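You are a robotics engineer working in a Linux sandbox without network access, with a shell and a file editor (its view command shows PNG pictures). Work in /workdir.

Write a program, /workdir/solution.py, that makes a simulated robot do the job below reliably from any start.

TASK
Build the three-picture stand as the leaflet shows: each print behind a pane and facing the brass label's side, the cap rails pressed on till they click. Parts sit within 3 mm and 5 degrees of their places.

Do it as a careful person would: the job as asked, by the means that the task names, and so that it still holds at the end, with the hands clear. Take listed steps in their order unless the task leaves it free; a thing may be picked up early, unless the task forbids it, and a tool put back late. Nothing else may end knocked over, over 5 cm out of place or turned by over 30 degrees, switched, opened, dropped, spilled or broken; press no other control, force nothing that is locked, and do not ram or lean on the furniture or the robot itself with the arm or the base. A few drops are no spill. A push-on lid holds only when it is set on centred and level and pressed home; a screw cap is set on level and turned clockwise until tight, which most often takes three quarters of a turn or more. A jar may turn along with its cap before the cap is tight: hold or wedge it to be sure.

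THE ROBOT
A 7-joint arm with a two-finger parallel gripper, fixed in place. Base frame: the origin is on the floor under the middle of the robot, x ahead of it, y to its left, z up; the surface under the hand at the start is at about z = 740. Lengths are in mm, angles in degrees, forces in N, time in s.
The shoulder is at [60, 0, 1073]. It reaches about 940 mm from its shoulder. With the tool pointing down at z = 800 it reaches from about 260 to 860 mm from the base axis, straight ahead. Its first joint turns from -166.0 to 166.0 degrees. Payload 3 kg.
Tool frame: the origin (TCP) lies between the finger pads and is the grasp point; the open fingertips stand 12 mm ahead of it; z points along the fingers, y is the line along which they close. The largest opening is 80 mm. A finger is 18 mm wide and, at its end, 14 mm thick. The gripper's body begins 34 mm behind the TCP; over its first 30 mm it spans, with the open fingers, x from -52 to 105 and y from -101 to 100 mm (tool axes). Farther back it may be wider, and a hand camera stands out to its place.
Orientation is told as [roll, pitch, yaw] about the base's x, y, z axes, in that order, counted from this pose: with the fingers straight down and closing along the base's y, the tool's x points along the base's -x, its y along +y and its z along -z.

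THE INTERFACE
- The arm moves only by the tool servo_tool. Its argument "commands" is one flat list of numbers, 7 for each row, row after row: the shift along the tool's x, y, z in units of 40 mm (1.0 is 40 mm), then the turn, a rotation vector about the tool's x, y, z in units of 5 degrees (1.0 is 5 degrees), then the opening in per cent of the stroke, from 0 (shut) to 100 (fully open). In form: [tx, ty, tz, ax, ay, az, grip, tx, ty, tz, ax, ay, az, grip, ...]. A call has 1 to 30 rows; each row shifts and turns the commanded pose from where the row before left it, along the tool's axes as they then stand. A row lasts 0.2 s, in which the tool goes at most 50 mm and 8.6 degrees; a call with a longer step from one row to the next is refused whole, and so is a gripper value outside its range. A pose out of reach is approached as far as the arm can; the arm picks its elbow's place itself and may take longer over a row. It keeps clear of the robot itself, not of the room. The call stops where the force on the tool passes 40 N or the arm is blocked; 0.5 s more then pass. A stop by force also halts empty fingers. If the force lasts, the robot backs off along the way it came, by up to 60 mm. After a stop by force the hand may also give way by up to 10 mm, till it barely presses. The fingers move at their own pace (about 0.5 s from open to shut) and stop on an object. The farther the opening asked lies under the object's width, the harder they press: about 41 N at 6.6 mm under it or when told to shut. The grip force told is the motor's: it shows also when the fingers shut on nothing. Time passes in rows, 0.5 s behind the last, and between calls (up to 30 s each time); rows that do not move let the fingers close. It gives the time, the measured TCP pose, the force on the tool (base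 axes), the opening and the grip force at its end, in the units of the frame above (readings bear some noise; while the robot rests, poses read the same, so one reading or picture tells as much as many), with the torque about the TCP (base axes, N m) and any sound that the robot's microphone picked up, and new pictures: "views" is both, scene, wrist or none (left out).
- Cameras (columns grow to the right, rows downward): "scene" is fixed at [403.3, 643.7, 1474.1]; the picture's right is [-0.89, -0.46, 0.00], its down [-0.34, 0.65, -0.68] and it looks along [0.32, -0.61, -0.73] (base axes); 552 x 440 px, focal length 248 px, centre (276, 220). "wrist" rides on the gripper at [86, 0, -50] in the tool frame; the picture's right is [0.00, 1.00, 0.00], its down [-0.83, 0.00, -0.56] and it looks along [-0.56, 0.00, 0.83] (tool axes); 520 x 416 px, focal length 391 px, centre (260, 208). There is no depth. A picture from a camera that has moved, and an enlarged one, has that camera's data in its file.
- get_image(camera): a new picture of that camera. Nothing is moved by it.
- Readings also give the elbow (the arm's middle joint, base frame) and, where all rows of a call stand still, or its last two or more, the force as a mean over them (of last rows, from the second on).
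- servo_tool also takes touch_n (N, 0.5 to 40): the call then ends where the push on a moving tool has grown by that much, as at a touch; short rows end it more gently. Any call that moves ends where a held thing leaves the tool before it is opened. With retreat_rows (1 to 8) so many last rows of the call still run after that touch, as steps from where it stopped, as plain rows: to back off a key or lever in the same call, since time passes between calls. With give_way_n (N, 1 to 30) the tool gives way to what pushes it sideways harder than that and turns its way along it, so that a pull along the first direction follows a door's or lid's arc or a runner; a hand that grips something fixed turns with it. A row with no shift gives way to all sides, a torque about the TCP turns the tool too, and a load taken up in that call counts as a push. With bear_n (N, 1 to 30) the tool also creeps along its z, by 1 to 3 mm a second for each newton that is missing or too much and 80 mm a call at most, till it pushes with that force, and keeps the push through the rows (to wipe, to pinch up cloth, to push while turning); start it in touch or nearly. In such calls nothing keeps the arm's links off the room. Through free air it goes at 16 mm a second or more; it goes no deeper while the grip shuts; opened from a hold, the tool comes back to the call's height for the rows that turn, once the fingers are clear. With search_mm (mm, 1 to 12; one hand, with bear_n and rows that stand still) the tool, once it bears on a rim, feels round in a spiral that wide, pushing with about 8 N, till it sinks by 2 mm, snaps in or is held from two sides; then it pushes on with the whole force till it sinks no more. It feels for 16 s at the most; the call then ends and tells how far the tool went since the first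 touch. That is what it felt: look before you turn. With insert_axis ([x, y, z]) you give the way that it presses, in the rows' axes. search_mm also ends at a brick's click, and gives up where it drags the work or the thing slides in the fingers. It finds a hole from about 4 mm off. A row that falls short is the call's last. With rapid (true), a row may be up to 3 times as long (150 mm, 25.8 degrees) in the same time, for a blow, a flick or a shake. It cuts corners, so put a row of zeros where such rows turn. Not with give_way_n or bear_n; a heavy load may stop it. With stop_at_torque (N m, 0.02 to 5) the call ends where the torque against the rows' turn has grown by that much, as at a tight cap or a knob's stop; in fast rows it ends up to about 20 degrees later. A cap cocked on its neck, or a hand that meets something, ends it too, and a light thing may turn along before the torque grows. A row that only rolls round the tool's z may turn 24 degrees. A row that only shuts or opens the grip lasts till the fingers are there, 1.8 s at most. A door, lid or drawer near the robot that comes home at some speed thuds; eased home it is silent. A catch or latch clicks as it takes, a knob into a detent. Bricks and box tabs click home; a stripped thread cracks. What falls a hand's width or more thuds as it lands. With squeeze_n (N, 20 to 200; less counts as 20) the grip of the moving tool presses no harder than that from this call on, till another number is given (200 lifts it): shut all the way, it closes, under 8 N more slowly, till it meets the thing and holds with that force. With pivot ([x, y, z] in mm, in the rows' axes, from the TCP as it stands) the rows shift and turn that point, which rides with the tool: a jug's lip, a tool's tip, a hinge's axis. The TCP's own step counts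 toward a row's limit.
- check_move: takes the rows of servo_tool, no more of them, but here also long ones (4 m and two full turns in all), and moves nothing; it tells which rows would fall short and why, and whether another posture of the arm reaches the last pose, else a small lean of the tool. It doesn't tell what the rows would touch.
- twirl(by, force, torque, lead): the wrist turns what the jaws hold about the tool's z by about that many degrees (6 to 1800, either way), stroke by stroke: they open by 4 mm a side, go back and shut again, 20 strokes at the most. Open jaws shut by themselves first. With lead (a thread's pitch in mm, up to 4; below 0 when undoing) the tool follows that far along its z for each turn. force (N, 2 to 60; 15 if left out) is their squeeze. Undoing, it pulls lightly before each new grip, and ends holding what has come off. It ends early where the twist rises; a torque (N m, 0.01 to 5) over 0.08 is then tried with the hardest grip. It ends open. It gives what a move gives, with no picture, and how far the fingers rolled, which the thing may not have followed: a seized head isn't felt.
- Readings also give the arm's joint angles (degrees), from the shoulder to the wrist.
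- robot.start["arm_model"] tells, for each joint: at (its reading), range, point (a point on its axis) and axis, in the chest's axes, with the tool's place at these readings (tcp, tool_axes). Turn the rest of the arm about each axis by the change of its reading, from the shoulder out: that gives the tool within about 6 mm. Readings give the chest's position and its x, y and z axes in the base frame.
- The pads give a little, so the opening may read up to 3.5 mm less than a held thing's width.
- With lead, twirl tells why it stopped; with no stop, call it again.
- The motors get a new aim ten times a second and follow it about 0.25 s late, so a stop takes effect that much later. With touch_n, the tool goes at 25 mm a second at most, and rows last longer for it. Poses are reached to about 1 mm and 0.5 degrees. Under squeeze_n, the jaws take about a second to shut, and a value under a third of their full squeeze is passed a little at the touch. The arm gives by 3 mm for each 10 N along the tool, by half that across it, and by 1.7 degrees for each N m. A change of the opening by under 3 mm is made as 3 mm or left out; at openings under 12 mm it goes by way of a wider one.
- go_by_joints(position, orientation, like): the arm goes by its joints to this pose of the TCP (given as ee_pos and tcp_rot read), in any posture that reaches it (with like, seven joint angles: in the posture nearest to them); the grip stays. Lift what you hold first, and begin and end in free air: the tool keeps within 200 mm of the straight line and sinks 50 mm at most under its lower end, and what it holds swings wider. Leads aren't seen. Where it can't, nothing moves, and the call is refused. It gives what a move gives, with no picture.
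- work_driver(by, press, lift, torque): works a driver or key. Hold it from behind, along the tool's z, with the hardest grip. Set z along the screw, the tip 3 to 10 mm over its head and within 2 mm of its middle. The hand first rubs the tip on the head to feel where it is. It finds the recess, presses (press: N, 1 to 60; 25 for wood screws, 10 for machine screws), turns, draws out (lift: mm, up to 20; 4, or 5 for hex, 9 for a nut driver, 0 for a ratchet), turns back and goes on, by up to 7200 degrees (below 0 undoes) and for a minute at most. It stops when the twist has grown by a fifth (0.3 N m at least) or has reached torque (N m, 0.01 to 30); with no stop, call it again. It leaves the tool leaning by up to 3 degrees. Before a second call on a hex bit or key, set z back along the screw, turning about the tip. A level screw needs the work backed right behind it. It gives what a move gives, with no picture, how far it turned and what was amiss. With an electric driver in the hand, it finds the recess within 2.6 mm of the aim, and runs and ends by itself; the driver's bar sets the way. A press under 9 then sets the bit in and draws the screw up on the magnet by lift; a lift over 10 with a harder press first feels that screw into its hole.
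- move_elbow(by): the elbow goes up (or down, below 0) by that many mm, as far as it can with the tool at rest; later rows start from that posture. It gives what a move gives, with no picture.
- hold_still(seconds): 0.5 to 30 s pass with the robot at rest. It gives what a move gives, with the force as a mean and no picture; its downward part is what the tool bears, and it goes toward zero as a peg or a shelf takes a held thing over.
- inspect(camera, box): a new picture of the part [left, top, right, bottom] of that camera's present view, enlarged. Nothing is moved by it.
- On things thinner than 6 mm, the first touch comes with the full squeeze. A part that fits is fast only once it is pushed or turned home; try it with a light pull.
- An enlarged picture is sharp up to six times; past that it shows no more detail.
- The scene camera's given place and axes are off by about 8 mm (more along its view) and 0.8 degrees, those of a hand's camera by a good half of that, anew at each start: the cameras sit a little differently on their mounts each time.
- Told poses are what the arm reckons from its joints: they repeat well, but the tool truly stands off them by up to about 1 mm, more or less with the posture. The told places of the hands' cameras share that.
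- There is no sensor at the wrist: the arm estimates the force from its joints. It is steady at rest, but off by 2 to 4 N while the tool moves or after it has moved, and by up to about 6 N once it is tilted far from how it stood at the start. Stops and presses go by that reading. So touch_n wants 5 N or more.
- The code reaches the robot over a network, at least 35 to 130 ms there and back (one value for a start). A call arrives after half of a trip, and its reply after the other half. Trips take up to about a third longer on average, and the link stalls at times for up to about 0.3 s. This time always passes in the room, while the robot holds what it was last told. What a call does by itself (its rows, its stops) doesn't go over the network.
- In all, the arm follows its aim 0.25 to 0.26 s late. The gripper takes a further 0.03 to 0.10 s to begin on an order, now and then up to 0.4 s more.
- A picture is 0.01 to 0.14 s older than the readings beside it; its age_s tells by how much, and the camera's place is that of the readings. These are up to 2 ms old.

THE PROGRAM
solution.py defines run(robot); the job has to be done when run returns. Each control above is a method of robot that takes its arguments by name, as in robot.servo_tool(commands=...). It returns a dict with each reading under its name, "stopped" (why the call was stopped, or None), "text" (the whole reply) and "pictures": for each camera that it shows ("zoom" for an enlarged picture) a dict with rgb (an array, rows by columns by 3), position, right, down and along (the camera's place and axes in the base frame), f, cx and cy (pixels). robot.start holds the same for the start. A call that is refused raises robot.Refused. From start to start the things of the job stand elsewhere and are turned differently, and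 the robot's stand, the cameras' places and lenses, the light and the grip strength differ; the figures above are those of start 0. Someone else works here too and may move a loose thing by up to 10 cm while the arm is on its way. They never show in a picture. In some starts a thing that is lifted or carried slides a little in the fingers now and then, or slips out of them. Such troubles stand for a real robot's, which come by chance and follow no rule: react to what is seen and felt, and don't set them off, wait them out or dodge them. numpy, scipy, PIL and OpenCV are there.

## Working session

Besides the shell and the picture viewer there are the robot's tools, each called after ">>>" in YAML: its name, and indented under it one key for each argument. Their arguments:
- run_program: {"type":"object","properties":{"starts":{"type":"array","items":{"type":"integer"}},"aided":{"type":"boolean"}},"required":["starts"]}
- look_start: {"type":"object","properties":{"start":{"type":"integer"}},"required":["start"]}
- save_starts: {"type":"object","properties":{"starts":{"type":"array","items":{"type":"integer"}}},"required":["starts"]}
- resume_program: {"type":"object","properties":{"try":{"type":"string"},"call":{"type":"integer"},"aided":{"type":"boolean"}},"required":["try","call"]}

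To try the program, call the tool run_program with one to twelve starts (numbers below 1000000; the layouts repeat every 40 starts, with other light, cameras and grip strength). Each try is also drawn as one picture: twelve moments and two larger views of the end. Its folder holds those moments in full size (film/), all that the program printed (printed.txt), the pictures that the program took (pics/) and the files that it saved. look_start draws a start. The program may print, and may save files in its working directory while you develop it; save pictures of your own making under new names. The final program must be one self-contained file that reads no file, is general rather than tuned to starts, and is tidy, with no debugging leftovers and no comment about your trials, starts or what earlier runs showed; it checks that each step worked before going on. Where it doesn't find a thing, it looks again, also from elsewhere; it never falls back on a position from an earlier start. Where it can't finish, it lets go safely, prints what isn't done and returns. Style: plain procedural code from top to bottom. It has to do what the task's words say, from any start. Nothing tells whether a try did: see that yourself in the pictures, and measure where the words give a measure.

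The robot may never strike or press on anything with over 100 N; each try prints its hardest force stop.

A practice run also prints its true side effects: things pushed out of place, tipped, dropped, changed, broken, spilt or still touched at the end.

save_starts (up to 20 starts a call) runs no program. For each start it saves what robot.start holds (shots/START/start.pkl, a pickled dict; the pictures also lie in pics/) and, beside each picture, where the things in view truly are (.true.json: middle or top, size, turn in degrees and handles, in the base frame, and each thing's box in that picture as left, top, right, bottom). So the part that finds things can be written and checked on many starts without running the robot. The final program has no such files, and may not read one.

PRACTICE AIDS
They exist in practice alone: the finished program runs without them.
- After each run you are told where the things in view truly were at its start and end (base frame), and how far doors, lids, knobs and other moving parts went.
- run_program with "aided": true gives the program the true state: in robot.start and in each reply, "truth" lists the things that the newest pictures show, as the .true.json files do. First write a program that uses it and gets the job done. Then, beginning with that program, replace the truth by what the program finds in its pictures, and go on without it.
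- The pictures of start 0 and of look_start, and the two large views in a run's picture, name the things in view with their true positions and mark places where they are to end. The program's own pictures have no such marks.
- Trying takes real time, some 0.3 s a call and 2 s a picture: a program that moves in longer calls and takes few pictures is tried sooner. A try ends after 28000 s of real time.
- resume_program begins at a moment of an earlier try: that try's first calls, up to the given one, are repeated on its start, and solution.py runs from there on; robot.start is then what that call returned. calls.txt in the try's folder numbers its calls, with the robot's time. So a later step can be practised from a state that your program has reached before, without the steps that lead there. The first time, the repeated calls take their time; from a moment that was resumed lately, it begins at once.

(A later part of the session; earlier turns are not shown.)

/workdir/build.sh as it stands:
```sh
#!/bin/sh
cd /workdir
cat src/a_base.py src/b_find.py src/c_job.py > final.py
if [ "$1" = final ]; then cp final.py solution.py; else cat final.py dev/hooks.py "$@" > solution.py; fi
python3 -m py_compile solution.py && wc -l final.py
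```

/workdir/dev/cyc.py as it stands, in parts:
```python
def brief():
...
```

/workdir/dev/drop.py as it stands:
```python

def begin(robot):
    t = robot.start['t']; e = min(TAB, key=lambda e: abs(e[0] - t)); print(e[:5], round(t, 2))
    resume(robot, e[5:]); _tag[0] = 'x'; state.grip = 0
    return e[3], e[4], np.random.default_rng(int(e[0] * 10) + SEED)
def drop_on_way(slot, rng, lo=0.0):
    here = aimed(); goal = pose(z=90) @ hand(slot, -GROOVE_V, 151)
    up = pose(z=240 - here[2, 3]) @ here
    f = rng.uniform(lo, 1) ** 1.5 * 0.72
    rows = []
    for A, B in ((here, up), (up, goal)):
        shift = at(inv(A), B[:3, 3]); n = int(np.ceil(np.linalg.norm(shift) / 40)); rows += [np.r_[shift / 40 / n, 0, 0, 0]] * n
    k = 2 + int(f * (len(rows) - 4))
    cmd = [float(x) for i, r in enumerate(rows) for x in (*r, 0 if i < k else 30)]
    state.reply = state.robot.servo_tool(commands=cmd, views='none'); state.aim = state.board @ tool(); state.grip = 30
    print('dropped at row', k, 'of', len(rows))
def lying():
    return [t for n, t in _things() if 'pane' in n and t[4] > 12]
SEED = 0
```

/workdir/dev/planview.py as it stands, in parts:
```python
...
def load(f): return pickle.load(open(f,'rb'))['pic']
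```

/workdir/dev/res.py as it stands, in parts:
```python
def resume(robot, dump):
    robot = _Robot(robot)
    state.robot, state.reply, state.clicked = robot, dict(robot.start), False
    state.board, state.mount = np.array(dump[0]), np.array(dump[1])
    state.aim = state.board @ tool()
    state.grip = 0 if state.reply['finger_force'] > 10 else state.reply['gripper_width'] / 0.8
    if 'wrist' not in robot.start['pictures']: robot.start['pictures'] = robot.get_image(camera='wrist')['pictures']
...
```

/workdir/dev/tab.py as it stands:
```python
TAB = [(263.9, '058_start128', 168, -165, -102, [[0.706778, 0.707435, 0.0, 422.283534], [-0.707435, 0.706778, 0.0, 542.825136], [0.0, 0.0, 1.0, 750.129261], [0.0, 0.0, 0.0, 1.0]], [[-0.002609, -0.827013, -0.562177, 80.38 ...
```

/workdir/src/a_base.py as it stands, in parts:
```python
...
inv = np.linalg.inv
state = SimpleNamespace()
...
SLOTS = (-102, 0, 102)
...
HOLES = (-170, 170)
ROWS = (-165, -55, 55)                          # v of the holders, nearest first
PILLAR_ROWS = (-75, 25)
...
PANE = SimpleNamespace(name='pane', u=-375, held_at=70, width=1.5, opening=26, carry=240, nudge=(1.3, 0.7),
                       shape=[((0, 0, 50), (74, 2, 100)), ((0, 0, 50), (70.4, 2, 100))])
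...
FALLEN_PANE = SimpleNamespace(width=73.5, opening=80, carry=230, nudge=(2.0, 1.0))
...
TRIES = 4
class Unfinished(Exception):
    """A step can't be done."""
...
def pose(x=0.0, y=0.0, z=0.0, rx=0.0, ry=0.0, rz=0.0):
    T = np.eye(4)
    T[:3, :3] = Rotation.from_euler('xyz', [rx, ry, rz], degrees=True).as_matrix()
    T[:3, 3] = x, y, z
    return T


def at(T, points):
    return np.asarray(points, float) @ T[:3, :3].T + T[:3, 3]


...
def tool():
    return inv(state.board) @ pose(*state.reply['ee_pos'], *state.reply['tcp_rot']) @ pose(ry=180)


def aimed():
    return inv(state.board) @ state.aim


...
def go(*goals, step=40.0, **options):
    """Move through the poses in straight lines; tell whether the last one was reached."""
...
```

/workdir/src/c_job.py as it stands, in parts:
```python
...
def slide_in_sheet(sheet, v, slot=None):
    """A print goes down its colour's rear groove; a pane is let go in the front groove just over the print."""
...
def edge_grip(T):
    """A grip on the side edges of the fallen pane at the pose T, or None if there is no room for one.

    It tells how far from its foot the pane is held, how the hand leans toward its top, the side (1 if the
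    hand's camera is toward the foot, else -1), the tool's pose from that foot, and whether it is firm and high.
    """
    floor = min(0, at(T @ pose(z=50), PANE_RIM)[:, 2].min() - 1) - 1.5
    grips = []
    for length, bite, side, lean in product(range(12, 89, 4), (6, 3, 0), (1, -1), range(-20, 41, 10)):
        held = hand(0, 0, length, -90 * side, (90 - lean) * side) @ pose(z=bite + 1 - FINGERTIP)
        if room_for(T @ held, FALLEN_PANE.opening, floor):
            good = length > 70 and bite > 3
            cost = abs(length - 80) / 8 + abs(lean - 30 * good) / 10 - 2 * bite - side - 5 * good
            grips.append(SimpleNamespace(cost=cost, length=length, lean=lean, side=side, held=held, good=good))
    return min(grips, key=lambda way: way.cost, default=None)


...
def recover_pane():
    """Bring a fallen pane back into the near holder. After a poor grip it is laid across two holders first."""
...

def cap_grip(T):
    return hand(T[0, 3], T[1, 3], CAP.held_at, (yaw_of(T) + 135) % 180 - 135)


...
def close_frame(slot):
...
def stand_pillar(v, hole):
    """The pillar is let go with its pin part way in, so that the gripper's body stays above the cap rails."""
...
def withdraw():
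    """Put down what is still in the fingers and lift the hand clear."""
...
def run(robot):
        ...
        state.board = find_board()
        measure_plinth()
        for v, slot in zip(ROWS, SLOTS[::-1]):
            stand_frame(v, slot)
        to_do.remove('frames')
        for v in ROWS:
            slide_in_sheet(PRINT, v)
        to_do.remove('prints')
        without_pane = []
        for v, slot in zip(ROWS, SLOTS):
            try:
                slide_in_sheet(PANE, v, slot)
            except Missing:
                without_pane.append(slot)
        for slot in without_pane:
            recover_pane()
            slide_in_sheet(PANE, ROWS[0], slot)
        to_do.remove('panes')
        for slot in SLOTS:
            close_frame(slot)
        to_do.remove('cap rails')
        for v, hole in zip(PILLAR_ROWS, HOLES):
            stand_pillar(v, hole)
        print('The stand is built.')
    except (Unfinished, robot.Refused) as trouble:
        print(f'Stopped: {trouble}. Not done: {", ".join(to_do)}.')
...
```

>>> resume_program:
  try: "061_start150"
  call: 212
  aided: true

```text
start 150: the program ran to its end; ended at 1118 s after 450 calls; force stops 0; side effects: none; picture: runs/097_start150/film.png
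truly, at the start (base frame, mm): grooved gilt frame middle [719.0, 323.0, 808.0], turned -45.0 degrees; red flower print middle [268.0, 621.0, 799.0], turned -45.0 degrees; acrylic pane middle [268.0, 777.0, 799.0], turned -45.0 degrees; grooved gilt frame middle [641.0, 245.0, 808.0], turned -45.0 degrees; blue flower print middle [190.0, 543.0, 799.0], turned -45.0 degrees; acrylic pane middle [190.0, 699.0, 799.0], turned -45.0 degrees; grooved gilt frame middle [564.0, 168.0, 808.0], turned -45.0 degrees; yellow flower print middle [345.0, 699.0, 799.0], turned -45.0 degrees; acrylic pane middle [112.0, 621.0, 799.0], turned -45.0 degrees; brass pillar middle [776.0, 224.0, 810.0], turned -45.0 degrees; brass pillar middle [705.0, 153.0, 810.0], turned -45.0 degrees; cap rail middle [302.0, 457.0, 756.0], turned -41.0 degrees; cap rail middle [390.0, 369.0, 756.0], turned -48.0 degrees; cap rail middle [479.0, 281.0, 756.0], turned -43.0 degrees; mantel job board middle [454.0, 433.0, 754.0], turned -45.0 degrees; walnut plinth middle [493.0, 472.0, 764.0], turned -45.0 degrees
truly, at the end (base frame, mm): grooved gilt frame middle [421.0, 544.0, 824.0], turned -45.0 degrees; red flower print middle [422.0, 546.0, 832.0], turned -45.0 degrees; acrylic pane middle [563.0, 398.0, 832.0], turned 135.0 degrees; grooved gilt frame middle [493.0, 471.0, 824.0], turned -45.0 degrees; blue flower print middle [494.0, 473.0, 832.0], turned -45.0 degrees; acrylic pane middle [491.0, 470.0, 832.0], turned -45.0 degrees; grooved gilt frame middle [565.0, 400.0, 824.0], turned -45.0 degrees; yellow flower print middle [567.0, 401.0, 832.0], turned -45.0 degrees; acrylic pane middle [419.0, 543.0, 832.0], turned -45.0 degrees; brass pillar middle [776.0, 224.0, 810.0],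 turned -45.0 degrees; brass pillar middle [705.0, 153.0, 810.0], turned -45.0 degrees; cap rail middle [302.0, 457.0, 756.0], turned -41.0 degrees; cap rail middle [390.0, 369.0, 756.0], turned -48.0 degrees; cap rail middle [479.0, 281.0, 756.0], turned -43.0 degrees; mantel job board middle [454.0, 433.0, 754.0], turned -45.0 degrees; walnut plinth middle [493.0, 472.0, 764.0], turned -45.0 degrees
(352.1, '061_start150', 212, 55, 102) 352.1
dropped at row 4 of 14
RECOVERED
    [-377. -151.5  19.2] foot 90 yaw -0.3 tilt 69.0 roll 0.0 0.94  | grip (80, 30, 1, True) | take True  | piv     0.     3. ] | lowered 0.3 
dropped at row 4 of 16
RECOVERED
    [-374.4  27.  15.7] foot -90 yaw -0.0 tilt 73.3 roll -0.1 0.85  | grip (80, 10, 1, True) | take True  | piv     0.     3. ] | lowered -0.3
dropped at row 6 of 15
RECOVERED
    [-289.6 -83.8  15.7] foot -90 yaw -0.2 tilt 73.4 roll -0.0 0.89  | grip (52, 0, 1, False) | take True  | [-320.3 -164.7  21.1] foot 0 yaw -89.9 tilt 89.7 roll 0.5 0.89  | grip (80, 30, 1, True) | take True  | piv     0.     3. ] | lowered -0.2
dropped at row 5 of 15
RECOVERED
    [-312.8 -87.8  15. ] foot -91 yaw -0.9 tilt 74.5 roll -0.5 0.88  | grip (56, 0, 1, False) | take True  | [-320.7 -165.6  21.2] foot 0 yaw -89.5 tilt 90.1 roll 0.4 0.89  | grip (80, 30, 1, True) | take True  | piv     0.     3. ] | lowered 0.7 
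dropped at row 7 of 15
RECOVERED
    [-247.7 -77.8  16.7] foot -90 yaw 0.1 tilt 71.7 roll -0.2 0.89  | grip (48, 0, 1, False) | take True  | [-319.6 -165.5  20.8] foot 0 yaw -89.9 tilt 89.8 roll 0.6 0.89  | grip (80, 30, 1, True) | take True  | piv     1.     4. ] | lowered 0.1 
dropped at row 6 of 14
RECOVERED
    [-271.3  26.9  15.9] foot -90 yaw -0.1 tilt 73.1 roll -0.2 0.87  | grip (80, 20, 1, True) | take True  | piv    -2.     3. ] | 19.54 | lowered 19.5 | 19.34 | 19.54 | 19.04 | 19.54 | 19.34
```

>>> resume_program:
  try: "061_start148"
  call: 204
  aided: true

```text
start 148: the program ran to its end; ended at 1297 s after 579 calls; force stops 0; side effects: none; picture: runs/098_start148/film.png
truly, at the start (base frame, mm): grooved gilt frame middle [684.0, 358.0, 808.0], turned -45.0 degrees; red flower print middle [232.0, 656.0, 799.0], turned -45.0 degrees; acrylic pane middle [232.0, 812.0, 799.0], turned -45.0 degrees; grooved gilt frame middle [606.0, 281.0, 808.0], turned -45.0 degrees; blue flower print middle [154.0, 579.0, 799.0], turned -45.0 degrees; acrylic pane middle [154.0, 734.0, 799.0], turned -45.0 degrees; grooved gilt frame middle [528.0, 203.0, 808.0], turned -45.0 degrees; yellow flower print middle [310.0, 734.0, 799.0], turned -45.0 degrees; acrylic pane middle [77.0, 656.0, 799.0], turned -45.0 degrees; brass pillar middle [740.0, 260.0, 810.0], turned -45.0 degrees; brass pillar middle [670.0, 189.0, 810.0], turned -45.0 degrees; cap rail middle [267.0, 493.0, 756.0], turned -41.0 degrees; cap rail middle [344.0, 414.0, 756.0], turned 29.0 degrees; cap rail middle [443.0, 316.0, 756.0], turned -43.0 degrees; mantel job board middle [419.0, 468.0, 754.0], turned -45.0 degrees; walnut plinth middle [458.0, 507.0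, 764.0], turned -45.0 degrees
truly, at the end (base frame, mm): grooved gilt frame middle [385.0, 579.0, 824.0], turned -45.0 degrees; red flower print middle [387.0, 580.0, 832.0], turned -45.0 degrees; acrylic pane middle [283.0, 564.0, 750.0], turned 42.0 degrees; grooved gilt frame middle [457.0, 507.0, 824.0], turned -45.0 degrees; blue flower print middle [459.0, 509.0, 832.0], turned -45.0 degrees; acrylic pane middle [456.0, 506.0, 832.0], turned -45.0 degrees; grooved gilt frame middle [529.0, 435.0, 824.0], turned -45.0 degrees; yellow flower print middle [531.0, 437.0, 832.0], turned -45.0 degrees; acrylic pane middle [383.0, 577.0, 832.0], turned -45.0 degrees; brass pillar middle [740.0, 260.0, 810.0], turned -45.0 degrees; brass pillar middle [670.0, 189.0, 810.0], turned -45.0 degrees; cap rail middle [266.0, 493.0, 756.0], turned -41.0 degrees; cap rail middle [344.0, 414.0, 756.0], turned 29.0 degrees; cap rail middle [443.0, 316.0, 756.0], turned -43.0 degrees; mantel job board middle [418.0, 468.0, 754.0], turned -45.0 degrees; walnut plinth middle [457.0, 507.0, 764.0], turned -45.0 degrees
(335.7, '061_start148', 204, 55, 102) 335.7
dropped at row 3 of 12
RECOVERED
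    [-375.5 -147.7  18.2] foot 90 yaw 0.3 tilt 70.2 roll 0.2 0.96  | grip (80, 30, 1, True) | take True  | piv     0.     2. ] | lowered 0.8 
dropped at row 5 of 11
RECOVERED
    [-313.7  10.8  12.6] foot -92 yaw -2.4 tilt 77.1 roll -0.5 0.88  | grip (68, 0, 1, False) | take True  | [-319.7 -165.6  21.3] foot -0 yaw -90.2 tilt 90.5 roll 0.1 0.91  | grip (80, 30, 1, True) | take True  | piv    -1.     2. ] | lowered 0.4 
dropped at row 6 of 12
RECOVERED
    [-386.7 -30.3  15.9] foot 16 yaw -72.5 tilt 85.4 roll -16.6 0.93  | NO GRIP | [-412.3 -22.7  12.7] foot 3 yaw -87.6 tilt 90.4 roll -18.6 0.94  | NO GRIP | [-432.7 -21.7  9.4] foot 3 yaw -89.2 tilt 100.0 roll -14.3 0.94  | NO GRIP | [-452.9 -22.   6.8] foot 5 yaw -85.4 tilt 107.9 roll -0.1 0.76  | t713 x ['out of reach, approached as far as the arm can: row 7 (row 7' | [-453.4 -22.2  6.7] foot 5 yaw -85.2 tilt 107.7 roll -0.1 0.72  | grip (16, -20, 1, False) | take True  | [-320.3 -164.7  20.9] foot -0 yaw -90.0 tilt 90.5 roll 0.5 0.92  | grip (80, 30, 1, True) | take True  | piv     0.     3. ] | lowered 0.1 
dropped at row 8 of 14
RECOVERED
    [-262.3 -32.7  15.5] foot -1 yaw -90.9 tilt 90.4 roll -22.3 0.96  | NO GRIP | [-263.6 -36.5  16.6] foot 0 yaw -90.0 tilt 90.3 roll -24.4 0.96  | NO GRIP | [-263.8 -50.  21. ] foot 0 yaw -89.8 tilt 90.6 roll 0.3 0.91  | grip (80, 30, 1, True) | take True  | piv     0.     3. ] | lowered 3.0 
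dropped at row 10 of 17
RECOVERED
    [-132.1 -63.2  21.1] foot -90 yaw 0.1 tilt 66.9 roll -0.0 0.87  | grip (56, 0, 1, False) | take True  | [-321.4 -164.6  21.2] foot -1 yaw -90.5 tilt 90.8 roll 0.4 0.92  | grip (80, 30, 1, True) | take True  | piv    -2.     2. ] | 20.10 | lowered 20.1 | 20.30
dropped at row 6 of 15
RECOVERED
    [-290.1 -86.4  14.6] foot -90 yaw -0.1 tilt 74.5 roll -0.1 0.94  | grip (56, 0, 1, False) | take True  | [-319.9 -165.2  20.8] foot 0 yaw -89.8 tilt 90.2 roll 0.5 0.92  | grip (80, 30, 1, True) | take True  | piv     0.     3. ] | lowered 0.2 
FAILED no pane was found in its holder
    t1282 sheet ['heard: thud', 'stopped in row 14: the held thing left th |    LOST at [-32.5 -48.3 238.6   0.2   0.5   0.3] | t1282 sheet seat False
```

```bash
cd /workdir && python3 - <<'EOF'
c = open('src/c_job.py').read()
old = c[c.index("        without_pane = []"):c.index("        to_do.remove('panes')")]
c = c.replace(old, "        slide_in_panes()\n")
c = c.replace('''def cap_grip(T):''', '''def slide_in_panes():
    """A pane that has fallen is fetched after the others, when the holders are empty."""
    waiting = list(zip(ROWS, SLOTS))
    for _ in range(len(SLOTS) + TRIES):
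        v, slot = waiting.pop(0)
        if v is None:
            recover_pane()
            v = ROWS[0]
        try:
            slide_in_sheet(PANE, v, slot)
        except Missing:
            waiting.append((None, slot))
        if not waiting:
            return
    raise Unfinished('the panes could not be brought into their grooves')


def cap_grip(T):''')
open('src/c_job.py', 'w').write(c)
EOF
awk '$2>1278 && $2<1290' runs/098_start148/calls.txt | head -8; cat > dev/z.py <<'EOF'
def run(robot):
    e = [e for e in TAB if e[1] == '061_start148'][0]; resume(robot, e[5:]); _tag[0] = 'x'
    try:
        recover_pane(); slide_in_sheet(PANE, ROWS[0], 102); brief()
        for slot in SLOTS: close_frame(slot)
        for v, hole in zip(PILLAR_ROWS, HOLES): stand_pillar(v, hole)
        print('built')
    except Unfinished as e: print('FAILED', e)
    brief(); withdraw()
EOF
./build.sh dev/res.py dev/tab.py dev/drop.py dev/rec.py dev/cyc.py dev/z.py; tail -2 runs/098_start148/calls.txt
```

```text
771 1279.2 s servo_tool
772 1282.3 s servo_tool
773 1283.2 s move_elbow
774 1286.6 s servo_tool
775 1287.6 s servo_tool
776 1287.7 s inspect
777 1289.4 s servo_tool
968 final.py
782 1293.9 s inspect
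783 1297.3 s servo_tool
```

>>> resume_program:
  try: "098_start148"
  call: 782
  aided: true

```text
start 148: the program ran to its end; ended at 1282 s after 106 calls; force stops 10, the hardest at 48 N; side effects: none; picture: runs/099_start148/film.png
truly, at the start (base frame, mm): grooved gilt frame middle [684.0, 358.0, 808.0], turned -45.0 degrees; red flower print middle [232.0, 656.0, 799.0], turned -45.0 degrees; acrylic pane middle [232.0, 812.0, 799.0], turned -45.0 degrees; grooved gilt frame middle [606.0, 281.0, 808.0], turned -45.0 degrees; blue flower print middle [154.0, 579.0, 799.0], turned -45.0 degrees; acrylic pane middle [154.0, 734.0, 799.0], turned -45.0 degrees; grooved gilt frame middle [528.0, 203.0, 808.0], turned -45.0 degrees; yellow flower print middle [310.0, 734.0, 799.0], turned -45.0 degrees; acrylic pane middle [77.0, 656.0, 799.0], turned -45.0 degrees; brass pillar middle [740.0, 260.0, 810.0], turned -45.0 degrees; brass pillar middle [670.0, 189.0, 810.0], turned -45.0 degrees; cap rail middle [267.0, 493.0, 756.0], turned -41.0 degrees; cap rail middle [344.0, 414.0, 756.0], turned 29.0 degrees; cap rail middle [443.0, 316.0, 756.0], turned -43.0 degrees; mantel job board middle [419.0, 468.0, 754.0], turned -45.0 degrees; walnut plinth middle [458.0, 507.0, 764.0], turned -45.0 degrees
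truly, at the end (base frame, mm): grooved gilt frame middle [386.0, 579.0, 824.0], turned -45.0 degrees; red flower print middle [387.0, 581.0, 832.0], turned -45.0 degrees; acrylic pane middle [84.0, 645.0, 770.0], turned -47.0 degrees; grooved gilt frame middle [416.0, 466.0, 784.0], turned -45.0 degrees; blue flower print middle [394.0, 444.0, 778.0], turned -46.0 degrees; grooved gilt frame middle [529.0, 434.0, 824.0], turned -45.0 degrees; yellow flower print middle [530.0, 436.0, 832.0], turned -45.0 degrees; acrylic pane middle [384.0, 577.0, 832.0], turned -45.0 degrees; brass pillar middle [740.0, 260.0, 810.0], turned -45.0 degrees; brass pillar middle [670.0, 189.0, 810.0], turned -45.0 degrees; cap rail middle [267.0, 493.0, 756.0], turned -41.0 degrees; cap rail middle [344.0, 414.0, 756.0], turned 29.0 degrees; cap rail middle [443.0, 316.0, 756.0], turned -43.0 degrees
FAILED the fallen pane was not found
    t1188 x ['out of reach, approached as far as the arm can: row 1 (row 1 | t1190 x ['out of reach, approached as far as the arm can: row 3 (row 3 | t1192 x ['out of reach, approached as far as the arm can: row 2 (row 2 | [ 49.5 -474.1  44.3] foot -136 yaw -46.2 tilt 97.6 roll -0.1 0.00  | t1197 x ['out of reach, approached as far as the arm can: row 4 (row 4 | t1200 x ['out of reach, approached as far as the arm can: row 6 (row 6 | t1202 x ['out of reach, approached as far as the arm can: row 2 (row 2 | [-576.7 -265.8  -7.2] foot -65 yaw 25.2 tilt 92.0 roll 2.3 0.33  | t1205 x ['out of reach, approached as far as the arm can: row 2 (row 2 | t1207 x ['out of reach, approached as far as the arm can: row 1 (row 1 | t1209 x ['out of reach, approached as far as the arm can: row 1 (row 1 | [-440.7 -244.4  0.4] foot 157 yaw -112.5 tilt 87.4 roll -2.3 0.75  |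 grip (80, 0, -1, False) | t1214 x ['ou
```

```bash
cd /workdir; python3 - <<'EOF'
a=[l.split() for l in open('runs/098_start148/calls.txt')]; b=[l.split() for l in open('runs/099_start148/calls.txt')]
last=0
for x,y in zip(a,b):
    try: d=float(y[1])-float(x[1])
    except: continue
    if abs(d-last)>3: print(x,y, round(d,1)); last=d
    if int(x[0])>782 or abs(d)>25: break
EOF
grep -c "force on the tool passed" runs/099_start148/log.txt; grep '!!' runs/099_start148/log.txt | cut -c1-150 | sed 's/row [0-9]*//g; s/^\[[^]]*\]//' | sort | uniq -c | sort -rn | head -5; head -3 runs/099_start148/log.txt | cut -c1-220
```

```text
['236', '387.2', 's', 'servo_tool'] ['236', '383.7', 's', 'servo_tool'] -3.5
['238', '396.6', 's', 'servo_tool'] ['238', '389.2', 's', 'servo_tool'] -7.4
['249', '413.5', 's', 'servo_tool'] ['249', '402.7', 's', 'servo_tool'] -10.8
['254', '422.9', 's', 'servo_tool'] ['254', '407.2', 's', 'servo_tool'] -15.7
['261', '432.1', 's', 'servo_tool'] ['261', '413.2', 's', 'servo_tool'] -18.9
['263', '438.4', 's', 'servo_tool'] ['263', '415.2', 's', 'servo_tool'] -23.2
1
     28        !! ['out of reach, approached as far as the arm can:  (: the arm would meet the robot']
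     11        !! ['out of reach, approached as far as the arm can:  (: joint 5, 6 at its end (1 is ']
      1        !! ['stopped in : the force on the tool passed its limit at 44 N (the readings are from af']
[1187 #3]       !! ['out of reach, approached as far as the arm can: row 1 (row 1: joint 5, 6 at its end (1 is ']
[1189 #6]       !! ['out of reach, approached as far as the arm can: row 3 (row 3: the arm would meet the robot']
[1191 #9]       !! ['out of reach, approached as far as the arm can: row 2 (row 2: the arm would meet the robot']
```

```bash
cd /workdir && cat > dev/inj.py <<'EOF'

_seat0 = seat; _count = [0]
def seat(part, G, depth, across):
    if part is PANE and abs(G[0, 3]) < 150:
        _count[0] += 1
        rng = np.random.default_rng(int(state.board[0, 3] * 100))
        if _count[0] == rng.integers(1, 4):
            here = aimed(); up = pose(z=240 - here[2, 3]) @ here; goal = pose(z=90) @ G
            go(up); rows = [np.r_[at(inv(up), goal[:3, 3]) / 400, 0, 0, 0]] * 6; k = rng.integers(1, 5)
            state.reply = state.robot.servo_tool(commands=[float(x) for i, r in enumerate(rows) for x in (*r, 0 if i < k else 30)], views='none')
            state.aim = state.board @ tool(); state.grip = 30; print('dropped pane', _count[0], 'row', k)
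            return False
    return _seat0(part, G, depth, across)
FALLEN_PANE.name = 'fallen'
_eg = edge_grip
def edge_grip(T):
    g = _eg(T); print('  at', at(T, [0, 0, 50]), round(np.degrees(np.arccos(T[2, 2]))), g and (g.length, g.lean, g.side, g.good)); return g
DUMP = False
EOF
./build.sh dev/inj.py
```

```text
968 final.py
```

>>> run_program:
  starts: [212,213,214,215]

```text
start 212: the program ran to its end; ended at 719 s after 445 calls; force stops 0; side effects: none; picture: runs/100_start212/film.png
truly, at the start (base frame, mm): grooved gilt frame middle [684.0, 288.0, 808.0], turned -45.0 degrees; red flower print middle [232.0, 586.0, 799.0], turned -45.0 degrees; acrylic pane middle [232.0, 741.0, 799.0], turned -45.0 degrees; grooved gilt frame middle [606.0, 210.0, 808.0], turned -45.0 degrees; blue flower print middle [154.0, 508.0, 799.0], turned -45.0 degrees; acrylic pane middle [154.0, 664.0, 799.0], turned -45.0 degrees; grooved gilt frame middle [528.0, 132.0, 808.0], turned -45.0 degrees; yellow flower print middle [310.0, 664.0, 799.0], turned -45.0 degrees; acrylic pane middle [77.0, 586.0, 799.0], turned -45.0 degrees; brass pillar middle [740.0, 189.0, 810.0], turned -45.0 degrees; brass pillar middle [670.0, 118.0, 810.0], turned -45.0 degrees; cap rail middle [267.0, 422.0, 756.0], turned -41.0 degrees; cap rail middle [354.0, 317.0, 756.0], turned -119.0 degrees; cap rail middle [443.0, 245.0, 756.0], turned -43.0 degrees; walnut plinth middle [457.0, 436.0, 764.0], turned -45.0 degrees; mantel job board middle [419.0, 397.0, 754.0], turned -45.0 degrees
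truly, at the end (base frame, mm): grooved gilt frame middle [385.0, 509.0, 824.0], turned -45.0 degrees; red flower print middle [387.0, 510.0, 832.0], turned -45.0 degrees; acrylic pane middle [529.0, 363.0, 832.0], turned -45.0 degrees; grooved gilt frame middle [457.0, 437.0, 824.0], turned -45.0 degrees; blue flower print middle [459.0, 439.0, 832.0], turned -45.0 degrees; acrylic pane middle [456.0, 435.0, 832.0], turned -45.0 degrees; grooved gilt frame middle [530.0, 364.0, 824.0], turned -45.0 degrees; yellow flower print middle [532.0, 366.0, 832.0], turned -45.0 degrees; acrylic pane middle [384.0, 507.0, 832.0], turned -45.0 degrees; brass pillar middle [578.0, 316.0, 826.0], turned -45.0 degrees; brass pillar middle [337.0, 556.0, 826.0], turned -45.0 degrees; cap rail middle [385.0, 509.0, 883.0], turned -45.0 degrees; cap rail middle [457.0, 437.0, 883.0], turned -45.0 degrees; cap rail middle [530.0, 364.0, 883.0], turned -45.0 degrees; mantel job board middle [419.0, 397.0, 754.0], turned -45.0 degrees; walnut plinth middle [458.0, 436.0, 764.0], turned -45.0 degrees
dropped pane 1 row 4
  at [-247.1  -53.5   21.2] 90 (24, 0, 1, False)
  at [-319.7 -165.4   21.6] 90 (80, 30, 1, True)
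The stand is built.
J [  -4  -15  -19   67 -120   12 -126] [ 71  69  96 157  13  83 119]
t186 sheet lower 91.64
t189 sheet lower 92.04
t257 sheet ['heard: thud']

start 213: the program ran to its end; ended at 373 s after 238 calls; force stops 0; side effects: none; picture: runs/100_start213/film.png
truly, at the start (base frame, mm): grooved gilt frame middle [719.0, 323.0, 808.0], turned -45.0 degrees; red flower print middle [268.0, 621.0, 799.0], turned -45.0 degrees; acrylic pane middle [268.0, 777.0, 799.0], turned -45.0 degrees; grooved gilt frame middle [641.0, 245.0, 808.0], turned -45.0 degrees; blue flower print middle [190.0, 543.0, 799.0], turned -45.0 degrees; acrylic pane middle [190.0, 699.0, 799.0], turned -45.0 degrees; grooved gilt frame middle [564.0, 168.0, 808.0], turned -45.0 degrees; yellow flower print middle [345.0, 699.0, 799.0], turned -45.0 degrees; acrylic pane middle [112.0, 621.0, 799.0], turned -45.0 degrees; brass pillar middle [776.0, 224.0, 810.0], turned -45.0 degrees; brass pillar middle [705.0, 153.0, 810.0], turned -45.0 degrees; cap rail middle [286.0, 465.0, 756.0], turned -28.0 degrees; cap rail middle [410.0, 363.0, 756.0], turned 135.0 degrees; cap rail middle [479.0, 281.0, 756.0], turned -43.0 degrees; mantel job board middle [454.0, 433.0, 754.0], turned -45.0 degrees; walnut plinth middle [493.0, 472.0, 764.0], turned -45.0 degrees
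truly, at the end (base frame, mm): grooved gilt frame middle [420.0, 544.0, 824.0], turned -45.0 degrees; red flower print middle [422.0, 546.0, 832.0], turned -45.0 degrees; acrylic pane middle [350.0, 328.0, 750.0], turned -44.0 degrees; grooved gilt frame middle [492.0, 472.0, 824.0], turned -45.0 degrees; blue flower print middle [494.0, 474.0, 832.0], turned -45.0 degrees; acrylic pane middle [491.0, 470.0, 832.0], turned -45.0 degrees; grooved gilt frame middle [565.0, 400.0, 824.0], turned -45.0 degrees; yellow flower print middle [566.0, 401.0, 832.0], turned -45.0 degrees; acrylic pane middle [419.0, 543.0, 832.0], turned -45.0 degrees; cap rail middle [286.0, 465.0, 756.0], turned -28.0 degrees; cap rail middle [410.0, 363.0, 756.0], turned 136.0 degrees; cap rail middle [479.0, 281.0, 756.0], turned -43.0 degrees; mantel job board middle [454.0, 433.0, 754.0], turned -45.0 degrees; walnut plinth middle [493.0, 472.0, 764.0], turned -45.0 degrees
Stopped: row 1 steps farther than a row can; nothing moved. Not done: panes, cap rails, pillars.
J [   9   -8   -8   54  -39   23 -112] [ 92  66  33 149  11  70  69]
t294 sheet lower 44.95
t298 sheet lower 45.15

start 214: the program ran to its end; ended at 354 s after 227 calls; force stops 0; side effects: none; picture: runs/100_start214/film.png
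truly, at the start (base frame, mm): grooved gilt frame middle [648.0, 323.0, 808.0], turned -45.0 degrees; red flower print middle [197.0, 621.0, 799.0], turned -45.0 degrees; acrylic pane middle [197.0, 777.0, 799.0], turned -45.0 degrees; grooved gilt frame middle [571.0, 245.0, 808.0], turned -45.0 degrees; blue flower print middle [119.0, 543.0, 799.0], turned -45.0 degrees; acrylic pane middle [119.0, 699.0, 799.0], turned -45.0 degrees; grooved gilt frame middle [493.0, 168.0, 808.0], turned -45.0 degrees; yellow flower print middle [275.0, 699.0, 799.0], turned -45.0 degrees; acrylic pane middle [41.0, 621.0, 799.0], turned -45.0 degrees; brass pillar middle [705.0, 224.0, 810.0], turned -45.0 degrees; brass pillar middle [634.0, 153.0, 810.0], turned -45.0 degrees; cap rail middle [231.0, 457.0, 756.0], turned -41.0 degrees; cap rail middle [332.0, 353.0, 756.0], turned 44.0 degrees; cap rail middle [408.0, 281.0, 756.0], turned -43.0 degrees; walnut plinth middle [422.0, 472.0, 764.0], turned -45.0 degrees; mantel job board middle [383.0, 433.0, 754.0], turned -45.0 degrees
truly, at the end (base frame, mm): grooved gilt frame middle [351.0, 544.0, 824.0], turned -45.0 degrees; red flower print middle [353.0, 545.0, 832.0], turned -45.0 degrees; acrylic pane middle [492.0, 398.0, 832.0], turned -45.0 degrees; grooved gilt frame middle [422.0, 472.0, 824.0], turned -45.0 degrees; blue flower print middle [424.0, 473.0, 832.0], turned -45.0 degrees; acrylic pane middle [269.0, 644.0, 762.0], turned -45.0 degrees; grooved gilt frame middle [494.0, 399.0, 824.0], turned -45.0 degrees; yellow flower print middle [495.0, 401.0, 832.0], turned -45.0 degrees; acrylic pane middle [349.0, 542.0, 832.0], turned -45.0 degrees; cap rail middle [231.0, 458.0, 756.0], turned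 -41.0 degrees; cap rail middle [332.0, 353.0, 756.0], turned 44.0 degrees; cap rail middle [408.0, 281.0, 756.0], turned -43.0 degrees; mantel job board middle [383.0, 433.0, 754.0], turned -45.0 degrees; walnut plinth middle [422.0, 472.0, 764.0], turned -45.0 degrees
dropped pane 2 row 3
  at [-230.1   13.1   13.1] 76 None
Stopped: the fingers find no room beside the fallen pane. Not done: panes, cap rails, pillars.
J [   1  -20  -15   50  -41   23 -105] [ 80  70  45 161  11  70 104]
t246 sheet lower 44.60
t249 sheet lower 44.50
t278 sheet ['heard: thud']

start 215: the program ran to its end; ended at 637 s after 393 calls; force stops 0; side effects: none; picture: runs/100_start215/film.png
truly, at the start (base frame, mm): grooved gilt frame middle [648.0, 323.0, 808.0], turned -45.0 degrees; red flower print middle [197.0, 621.0, 799.0], turned -45.0 degrees; acrylic pane middle [197.0, 777.0, 799.0], turned -45.0 degrees; grooved gilt frame middle [571.0, 245.0, 808.0], turned -45.0 degrees; blue flower print middle [119.0, 543.0, 799.0], turned -45.0 degrees; acrylic pane middle [119.0, 699.0, 799.0], turned -45.0 degrees; grooved gilt frame middle [493.0, 168.0, 808.0], turned -45.0 degrees; yellow flower print middle [275.0, 699.0, 799.0], turned -45.0 degrees; acrylic pane middle [41.0, 621.0, 799.0], turned -45.0 degrees; brass pillar middle [705.0, 224.0, 810.0], turned -45.0 degrees; brass pillar middle [634.0, 153.0, 810.0], turned -45.0 degrees; cap rail middle [231.0, 457.0, 756.0], turned -41.0 degrees; cap rail middle [320.0, 369.0, 756.0], turned -48.0 degrees; cap rail middle [408.0, 281.0, 756.0], turned -43.0 degrees
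truly, at the end (base frame, mm): grooved gilt frame middle [350.0, 544.0, 824.0], turned -45.0 degrees; red flower print middle [351.0, 546.0, 832.0], turned -45.0 degrees; acrylic pane middle [492.0, 399.0, 832.0], turned -45.0 degrees; grooved gilt frame middle [422.0, 472.0, 824.0], turned -45.0 degrees; blue flower print middle [424.0, 473.0, 832.0], turned -45.0 degrees; acrylic pane middle [421.0, 470.0, 832.0], turned -45.0 degrees; grooved gilt frame middle [494.0, 400.0, 824.0], turned -45.0 degrees; yellow flower print middle [496.0, 402.0, 832.0], turned -45.0 degrees; acrylic pane middle [348.0, 543.0, 832.0], turned -45.0 degrees; brass pillar middle [542.0, 352.0, 826.0], turned -45.0 degrees; brass pillar middle [302.0, 592.0, 826.0], turned -45.0 degrees; cap rail middle [350.0, 544.0, 883.0], turned -45.0 degrees; cap rail middle [422.0, 472.0, 883.0], turned -45.0 degrees; cap rail middle [494.0, 400.0, 883.0], turned -45.0 degrees; mantel job board middle [383.0, 433.0, 754.0], turned -45.0 degrees; walnut plinth middle [422.0, 472.0, 764.0], turned -45.0 degrees
dropped pane 1 row 3
  at [-267.9  -61.6   21. ] 90 (80, 30, 1, True)
The stand is built.
J [   0  -20  -40   51  -79   11 -130] [134  69  49 162  17  87 120]
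t244 sheet ['heard: thud']
```

```bash
cd /workdir && python3 - <<'EOF'
import json, glob
f = sorted(glob.glob('shots/*/pics/*scene*.true.json'))[0]
d = json.load(open(f)); T = d['things'] if isinstance(d, dict) else d
for t in T:
    if 'plinth' in t['name'] or 'board' in t['name']: print({k: t[k] for k in t if k in ('name', 'size')})
EOF
sed -i 's/product(range(12, 89, 4), (6, 3, 0)/product(range(8, 95, 2), (6, 3, 0)/' src/c_job.py; ./build.sh > /dev/null; cat > dev/chk.py <<'EOF'
import sys, time; sys.path.insert(0,'/workdir')
from final import *
np.set_printoptions(suppress=True, precision=1)
def mk(u, v, z, foot, tilt, roll):
    return pose(u, v, z, rz=foot + 90) @ pose(rx=-tilt) @ pose(rz=-roll) @ pose(z=-50)
for B in (pose(422, 472, 749, rz=-45), pose(422, 542, 749, rz=-45), pose(493, 542, 749, rz=-45)):
  state.board = B
  for p in [(-229, 13.5, 13.1, -91, 75.8, 0), (-230.1, 13.1, 13.1, -90, 76, 0), (-240, 13.1, 13.1, -90, 76, 0), (-230, 25, 15.7, -90, 73.4, 0)]:
    T = mk(*p); t = time.time(); w = edge_grip(T); print(p, round(time.time() - t, 1), end=' ')
    if w: G = T @ w.held; print(w.length, w.lean, w.side, w.good, G[:3, 3], Rotation.from_matrix((G @ pose(rx=180))[:3, :3]).as_euler('xyz', degrees=True))
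    else: print(None)
EOF
python3 dev/chk.py
```

```text
{'name': 'mantel job board', 'size': [860.0, 330.0, 29.0]}
{'name': 'walnut plinth', 'size': [372.0, 88.0, 31.0]}
(-229, 13.5, 13.1, -91, 75.8, 0) 1.2 94 10 1 False [-228.3   55.3   34.9] [ -0.    4.2 -91. ]
(-230.1, 13.1, 13.1, -90, 76, 0) 1.2 92 10 1 False [-230.1   53.1   34.2] [  0.   4. -90.]
(-240, 13.1, 13.1, -90, 76, 0) 1.2 92 10 1 False [-240.    53.1   34.2] [  0.   4. -90.]
(-230, 25, 15.7, -90, 73.4, 0) 1.2 94 30 1 True [-230.    68.3   33.1] [ -0.  -13.4 -90. ]
(-229, 13.5, 13.1, -91, 75.8, 0) 1.2 94 10 1 False [-228.3   55.3   34.9] [ -0.    4.2 -91. ]
(-230.1, 13.1, 13.1, -90, 76, 0) 1.2 92 10 1 False [-230.1   53.1   34.2] [  0.   4. -90.]
(-240, 13.1, 13.1, -90, 76, 0) 1.2 92 10 1 False [-240.    53.1   34.2] [  0.   4. -90.]
(-230, 25, 15.7, -90, 73.4, 0) 1.2 92 0 1 False [-230.    63.    35.4] [ -0.   16.6 -90. ]
(-229, 13.5, 13.1, -91, 75.8, 0) 1.2 94 10 1 False [-228.3   55.3   34.9] [ -0.    4.2 -91. ]
(-230.1, 13.1, 13.1, -90, 76, 0) 1.2 92 10 1 False [-230.1   53.1   34.2] [  0.   4. -90.]
(-240, 13.1, 13.1, -90, 76, 0) 1.2 None
(-230, 25, 15.7, -90, 73.4, 0) 1.2 92 0 1 False [-230.    63.    35.4] [ -0.   16.6 -90. ]
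```

```bash
cd /workdir && sed -i 's/good = length > 70 and bite > 3/good = 70 < length < 90 and bite > 3/' src/c_job.py && sed -i 's| / 400, 0, 0, 0\]\] \* 6| / 440, 0, 0, 0]] * 6|' dev/inj.py && ./build.sh dev/inj.py
```

```text
968 final.py
```

>>> run_program:
  starts: [213,214,216,217]

```text
start 213: the program ran to its end; ended at 727 s after 463 calls; force stops 0; side effects: none; picture: runs/101_start213/film.png
truly, at the start (base frame, mm): grooved gilt frame middle [719.0, 323.0, 808.0], turned -45.0 degrees; red flower print middle [268.0, 621.0, 799.0], turned -45.0 degrees; acrylic pane middle [268.0, 777.0, 799.0], turned -45.0 degrees; grooved gilt frame middle [641.0, 245.0, 808.0], turned -45.0 degrees; blue flower print middle [190.0, 543.0, 799.0], turned -45.0 degrees; acrylic pane middle [190.0, 699.0, 799.0], turned -45.0 degrees; grooved gilt frame middle [564.0, 168.0, 808.0], turned -45.0 degrees; yellow flower print middle [345.0, 699.0, 799.0], turned -45.0 degrees; acrylic pane middle [112.0, 621.0, 799.0], turned -45.0 degrees; brass pillar middle [776.0, 224.0, 810.0], turned -45.0 degrees; brass pillar middle [705.0, 153.0, 810.0], turned -45.0 degrees; cap rail middle [286.0, 465.0, 756.0], turned -28.0 degrees; cap rail middle [410.0, 363.0, 756.0], turned 135.0 degrees; cap rail middle [479.0, 281.0, 756.0], turned -43.0 degrees; mantel job board middle [454.0, 433.0, 754.0], turned -45.0 degrees; walnut plinth middle [493.0, 472.0, 764.0], turned -45.0 degrees
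truly, at the end (base frame, mm): grooved gilt frame middle [421.0, 544.0, 824.0], turned -45.0 degrees; red flower print middle [423.0, 546.0, 832.0], turned -45.0 degrees; acrylic pane middle [564.0, 398.0, 832.0], turned -45.0 degrees; grooved gilt frame middle [493.0, 472.0, 824.0], turned -45.0 degrees; blue flower print middle [494.0, 474.0, 832.0], turned -45.0 degrees; acrylic pane middle [491.0, 471.0, 832.0], turned -45.0 degrees; grooved gilt frame middle [565.0, 400.0, 824.0], turned -45.0 degrees; yellow flower print middle [567.0, 402.0, 832.0], turned -45.0 degrees; acrylic pane middle [420.0, 542.0, 832.0], turned -45.0 degrees; brass pillar middle [613.0, 352.0, 826.0], turned -45.0 degrees; brass pillar middle [373.0, 592.0, 826.0], turned -45.0 degrees; cap rail middle [421.0, 544.0, 883.0], turned -45.0 degrees; cap rail middle [493.0, 472.0, 883.0], turned 135.0 degrees; cap rail middle [565.0, 400.0, 883.0], turned -45.0 degrees; mantel job board middle [454.0, 433.0, 754.0], turned -45.0 degrees; walnut plinth middle [493.0, 472.0, 764.0], turned -45.0 degrees
dropped pane 1 row 1
  at [-330.6 -105.8   12.4] 78 (80, 30, 1, True)
The stand is built.
J [   9   -8  -54   54  -79    3 -132] [139  65  37 149  18  70 119]
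t246 sheet ['heard: thud']
t262 sheet take False
t277 sheet take False
t293 sheet take False
t308 sheet take False
t467 sheet lower 20.01
t470 sheet lower 20.11

start 214: the program ran to its end; ended at 692 s after 441 calls; force stops 0; side effects: none; picture: runs/101_start214/film.png
truly, at the start (base frame, mm): grooved gilt frame middle [648.0, 323.0, 808.0], turned -45.0 degrees; red flower print middle [197.0, 621.0, 799.0], turned -45.0 degrees; acrylic pane middle [197.0, 777.0, 799.0], turned -45.0 degrees; grooved gilt frame middle [571.0, 245.0, 808.0], turned -45.0 degrees; blue flower print middle [119.0, 543.0, 799.0], turned -45.0 degrees; acrylic pane middle [119.0, 699.0, 799.0], turned -45.0 degrees; grooved gilt frame middle [493.0, 168.0, 808.0], turned -45.0 degrees; yellow flower print middle [275.0, 699.0, 799.0], turned -45.0 degrees; acrylic pane middle [41.0, 621.0, 799.0], turned -45.0 degrees; brass pillar middle [705.0, 224.0, 810.0], turned -45.0 degrees; brass pillar middle [634.0, 153.0, 810.0], turned -45.0 degrees; cap rail middle [231.0, 457.0, 756.0], turned -41.0 degrees; cap rail middle [332.0, 353.0, 756.0], turned 44.0 degrees; cap rail middle [408.0, 281.0, 756.0], turned -43.0 degrees; walnut plinth middle [422.0, 472.0, 764.0], turned -45.0 degrees; mantel job board middle [383.0, 433.0, 754.0], turned -45.0 degrees
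truly, at the end (base frame, mm): grooved gilt frame middle [350.0, 544.0, 824.0], turned -45.0 degrees; red flower print middle [352.0, 545.0, 832.0], turned -45.0 degrees; acrylic pane middle [493.0, 398.0, 832.0], turned 135.0 degrees; grooved gilt frame middle [422.0, 471.0, 824.0], turned -45.0 degrees; blue flower print middle [424.0, 473.0, 832.0], turned -45.0 degrees; acrylic pane middle [421.0, 470.0, 832.0], turned -45.0 degrees; grooved gilt frame middle [495.0, 400.0, 824.0], turned -45.0 degrees; yellow flower print middle [497.0, 401.0, 832.0], turned -45.0 degrees; acrylic pane middle [349.0, 542.0, 832.0], turned -45.0 degrees; brass pillar middle [543.0, 351.0, 826.0], turned -45.0 degrees; brass pillar middle [302.0, 592.0, 826.0], turned -45.0 degrees; cap rail middle [350.0, 544.0, 883.0], turned -45.0 degrees; cap rail middle [422.0, 471.0, 883.0], turned 135.0 degrees; cap rail middle [495.0, 400.0, 883.0], turned -45.0 degrees; mantel job board middle [383.0, 433.0, 754.0], turned -45.0 degrees; walnut plinth middle [422.0, 472.0, 764.0], turned -45.0 degrees
dropped pane 3 row 1
  at [-334.9   -0.7   12.4] 86 (92, 0, 1, False)
  at [-319.9 -164.7   21.2] 90 (80, 30, 1, True)
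The stand is built.
J [   5  -20  -41   45  -78   11 -126] [136  69  42 161  13  81 119]
t309 sheet ['heard: thud']

start 216: the program ran to its end; ended at 674 s after 406 calls; force stops 0; side effects: none; picture: runs/101_start216/film.png
truly, at the start (base frame, mm): grooved gilt frame middle [637.0, -180.0, 808.0], turned -90.0 degrees; red flower print middle [528.0, 350.0, 799.0], turned -90.0 degrees; acrylic pane middle [638.0, 460.0, 799.0], turned -90.0 degrees; grooved gilt frame middle [527.0, -180.0, 808.0], turned -90.0 degrees; blue flower print middle [418.0, 350.0, 799.0], turned -90.0 degrees; acrylic pane middle [528.0, 460.0, 799.0], turned -90.0 degrees; grooved gilt frame middle [417.0, -180.0, 808.0], turned -90.0 degrees; yellow flower print middle [638.0, 350.0, 799.0], turned -90.0 degrees; acrylic pane middle [418.0, 460.0, 799.0], turned -90.0 degrees; brass pillar middle [607.0, -290.0, 810.0], turned -90.0 degrees; brass pillar middle [507.0, -290.0, 810.0], turned -90.0 degrees; cap rail middle [434.0, 218.0, 756.0], turned 87.0 degrees; cap rail middle [437.0, 85.0, 756.0], turned -93.0 degrees; cap rail middle [437.0, -40.0, 756.0], turned -88.0 degrees; mantel job board middle [527.0, 85.0, 754.0], turned -90.0 degrees; walnut plinth middle [582.0, 85.0, 764.0], turned -90.0 degrees
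truly, at the end (base frame, mm): grooved gilt frame middle [582.0, 187.0, 824.0], turned -90.0 degrees; red flower print middle [585.0, 187.0, 832.0], turned -90.0 degrees; acrylic pane middle [580.0, -16.0, 832.0], turned -90.0 degrees; grooved gilt frame middle [582.0, 85.0, 824.0], turned -90.0 degrees; blue flower print middle [585.0, 85.0, 832.0], turned -90.0 degrees; acrylic pane middle [580.0, 85.0, 832.0], turned -90.0 degrees; grooved gilt frame middle [582.0, -16.0, 824.0], turned -90.0 degrees; yellow flower print middle [584.0, -16.0, 832.0], turned -90.0 degrees; acrylic pane middle [580.0, 187.0, 832.0], turned -90.0 degrees; brass pillar middle [582.0, -85.0, 826.0], turned -90.0 degrees; brass pillar middle [582.0, 255.0, 826.0], turned -90.0 degrees; cap rail middle [582.0, 187.0, 883.0], turned 90.0 degrees; cap rail middle [582.0, 85.0, 883.0], turned -90.0 degrees; cap rail middle [582.0, -16.0, 883.0], turned -90.0 degrees; mantel job board middle [527.0, 85.0, 754.0], turned -90.0 degrees; walnut plinth middle [582.0, 85.0, 764.0], turned -90.0 degrees
dropped pane 1 row 1
  at [-330.3 -104.6   11.9] 78 (76, 30, 1, True)
The stand is built.
J [ -66  -35  -62   76  -76    5 -137] [121  56  78 171  22  60 120]
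t263 sheet ['heard: thud']
t408 sheet lower 20.45
t413 sheet lower 20.55

start 217: the program ran to its end; ended at 646 s after 398 calls; force stops 0; side effects: none; picture: runs/101_start217/film.png
truly, at the start (base frame, mm): grooved gilt frame middle [613.0, 288.0, 808.0], turned -45.0 degrees; red flower print middle [161.0, 586.0, 799.0], turned -45.0 degrees; acrylic pane middle [161.0, 741.0, 799.0], turned -45.0 degrees; grooved gilt frame middle [535.0, 210.0, 808.0], turned -45.0 degrees; blue flower print middle [84.0, 508.0, 799.0], turned -45.0 degrees; acrylic pane middle [84.0, 664.0, 799.0], turned -45.0 degrees; grooved gilt frame middle [457.0, 132.0, 808.0], turned -45.0 degrees; yellow flower print middle [239.0, 664.0, 799.0], turned -45.0 degrees; acrylic pane middle [6.0, 586.0, 799.0], turned -45.0 degrees; brass pillar middle [670.0, 189.0, 810.0], turned -45.0 degrees; brass pillar middle [599.0, 118.0, 810.0], turned -45.0 degrees; cap rail middle [196.0, 422.0, 756.0], turned -41.0 degrees; cap rail middle [274.0, 339.0, 756.0], turned 56.0 degrees; cap rail middle [373.0, 245.0, 756.0], turned -43.0 degrees; walnut plinth middle [387.0, 436.0, 764.0], turned -45.0 degrees; mantel job board middle [348.0, 397.0, 754.0], turned -45.0 degrees
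truly, at the end (base frame, mm): grooved gilt frame middle [315.0, 509.0, 824.0], turned -45.0 degrees; red flower print middle [317.0, 511.0, 832.0], turned -45.0 degrees; acrylic pane middle [457.0, 363.0, 832.0], turned 135.0 degrees; grooved gilt frame middle [387.0, 436.0, 824.0], turned -45.0 degrees; blue flower print middle [389.0, 438.0, 832.0], turned -45.0 degrees; acrylic pane middle [386.0, 435.0, 832.0], turned -45.0 degrees; grooved gilt frame middle [459.0, 364.0, 824.0], turned -45.0 degrees; yellow flower print middle [461.0, 366.0, 832.0], turned -45.0 degrees; acrylic pane middle [313.0, 507.0, 832.0], turned -45.0 degrees; brass pillar middle [507.0, 316.0, 826.0], turned -45.0 degrees; brass pillar middle [267.0, 557.0, 826.0], turned -45.0 degrees; cap rail middle [315.0, 509.0, 883.0], turned -45.0 degrees; cap rail middle [387.0, 436.0, 883.0], turned 135.0 degrees; cap rail middle [459.0, 364.0, 883.0], turned -45.0 degrees; mantel job board middle [348.0, 397.0, 754.0], turned -45.0 degrees; walnut plinth middle [387.0, 436.0, 764.0], turned -45.0 degrees
dropped pane 3 row 1
  at [-312.5   -7.6   12.3] 77 (78, 30, 1, True)
The stand is built.
J [   6  -30  -54   69  -86    8 -142] [150  59  60 169  34  72 119]
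t53 frame lower 4.72
t310 sheet ['heard: thud']
```

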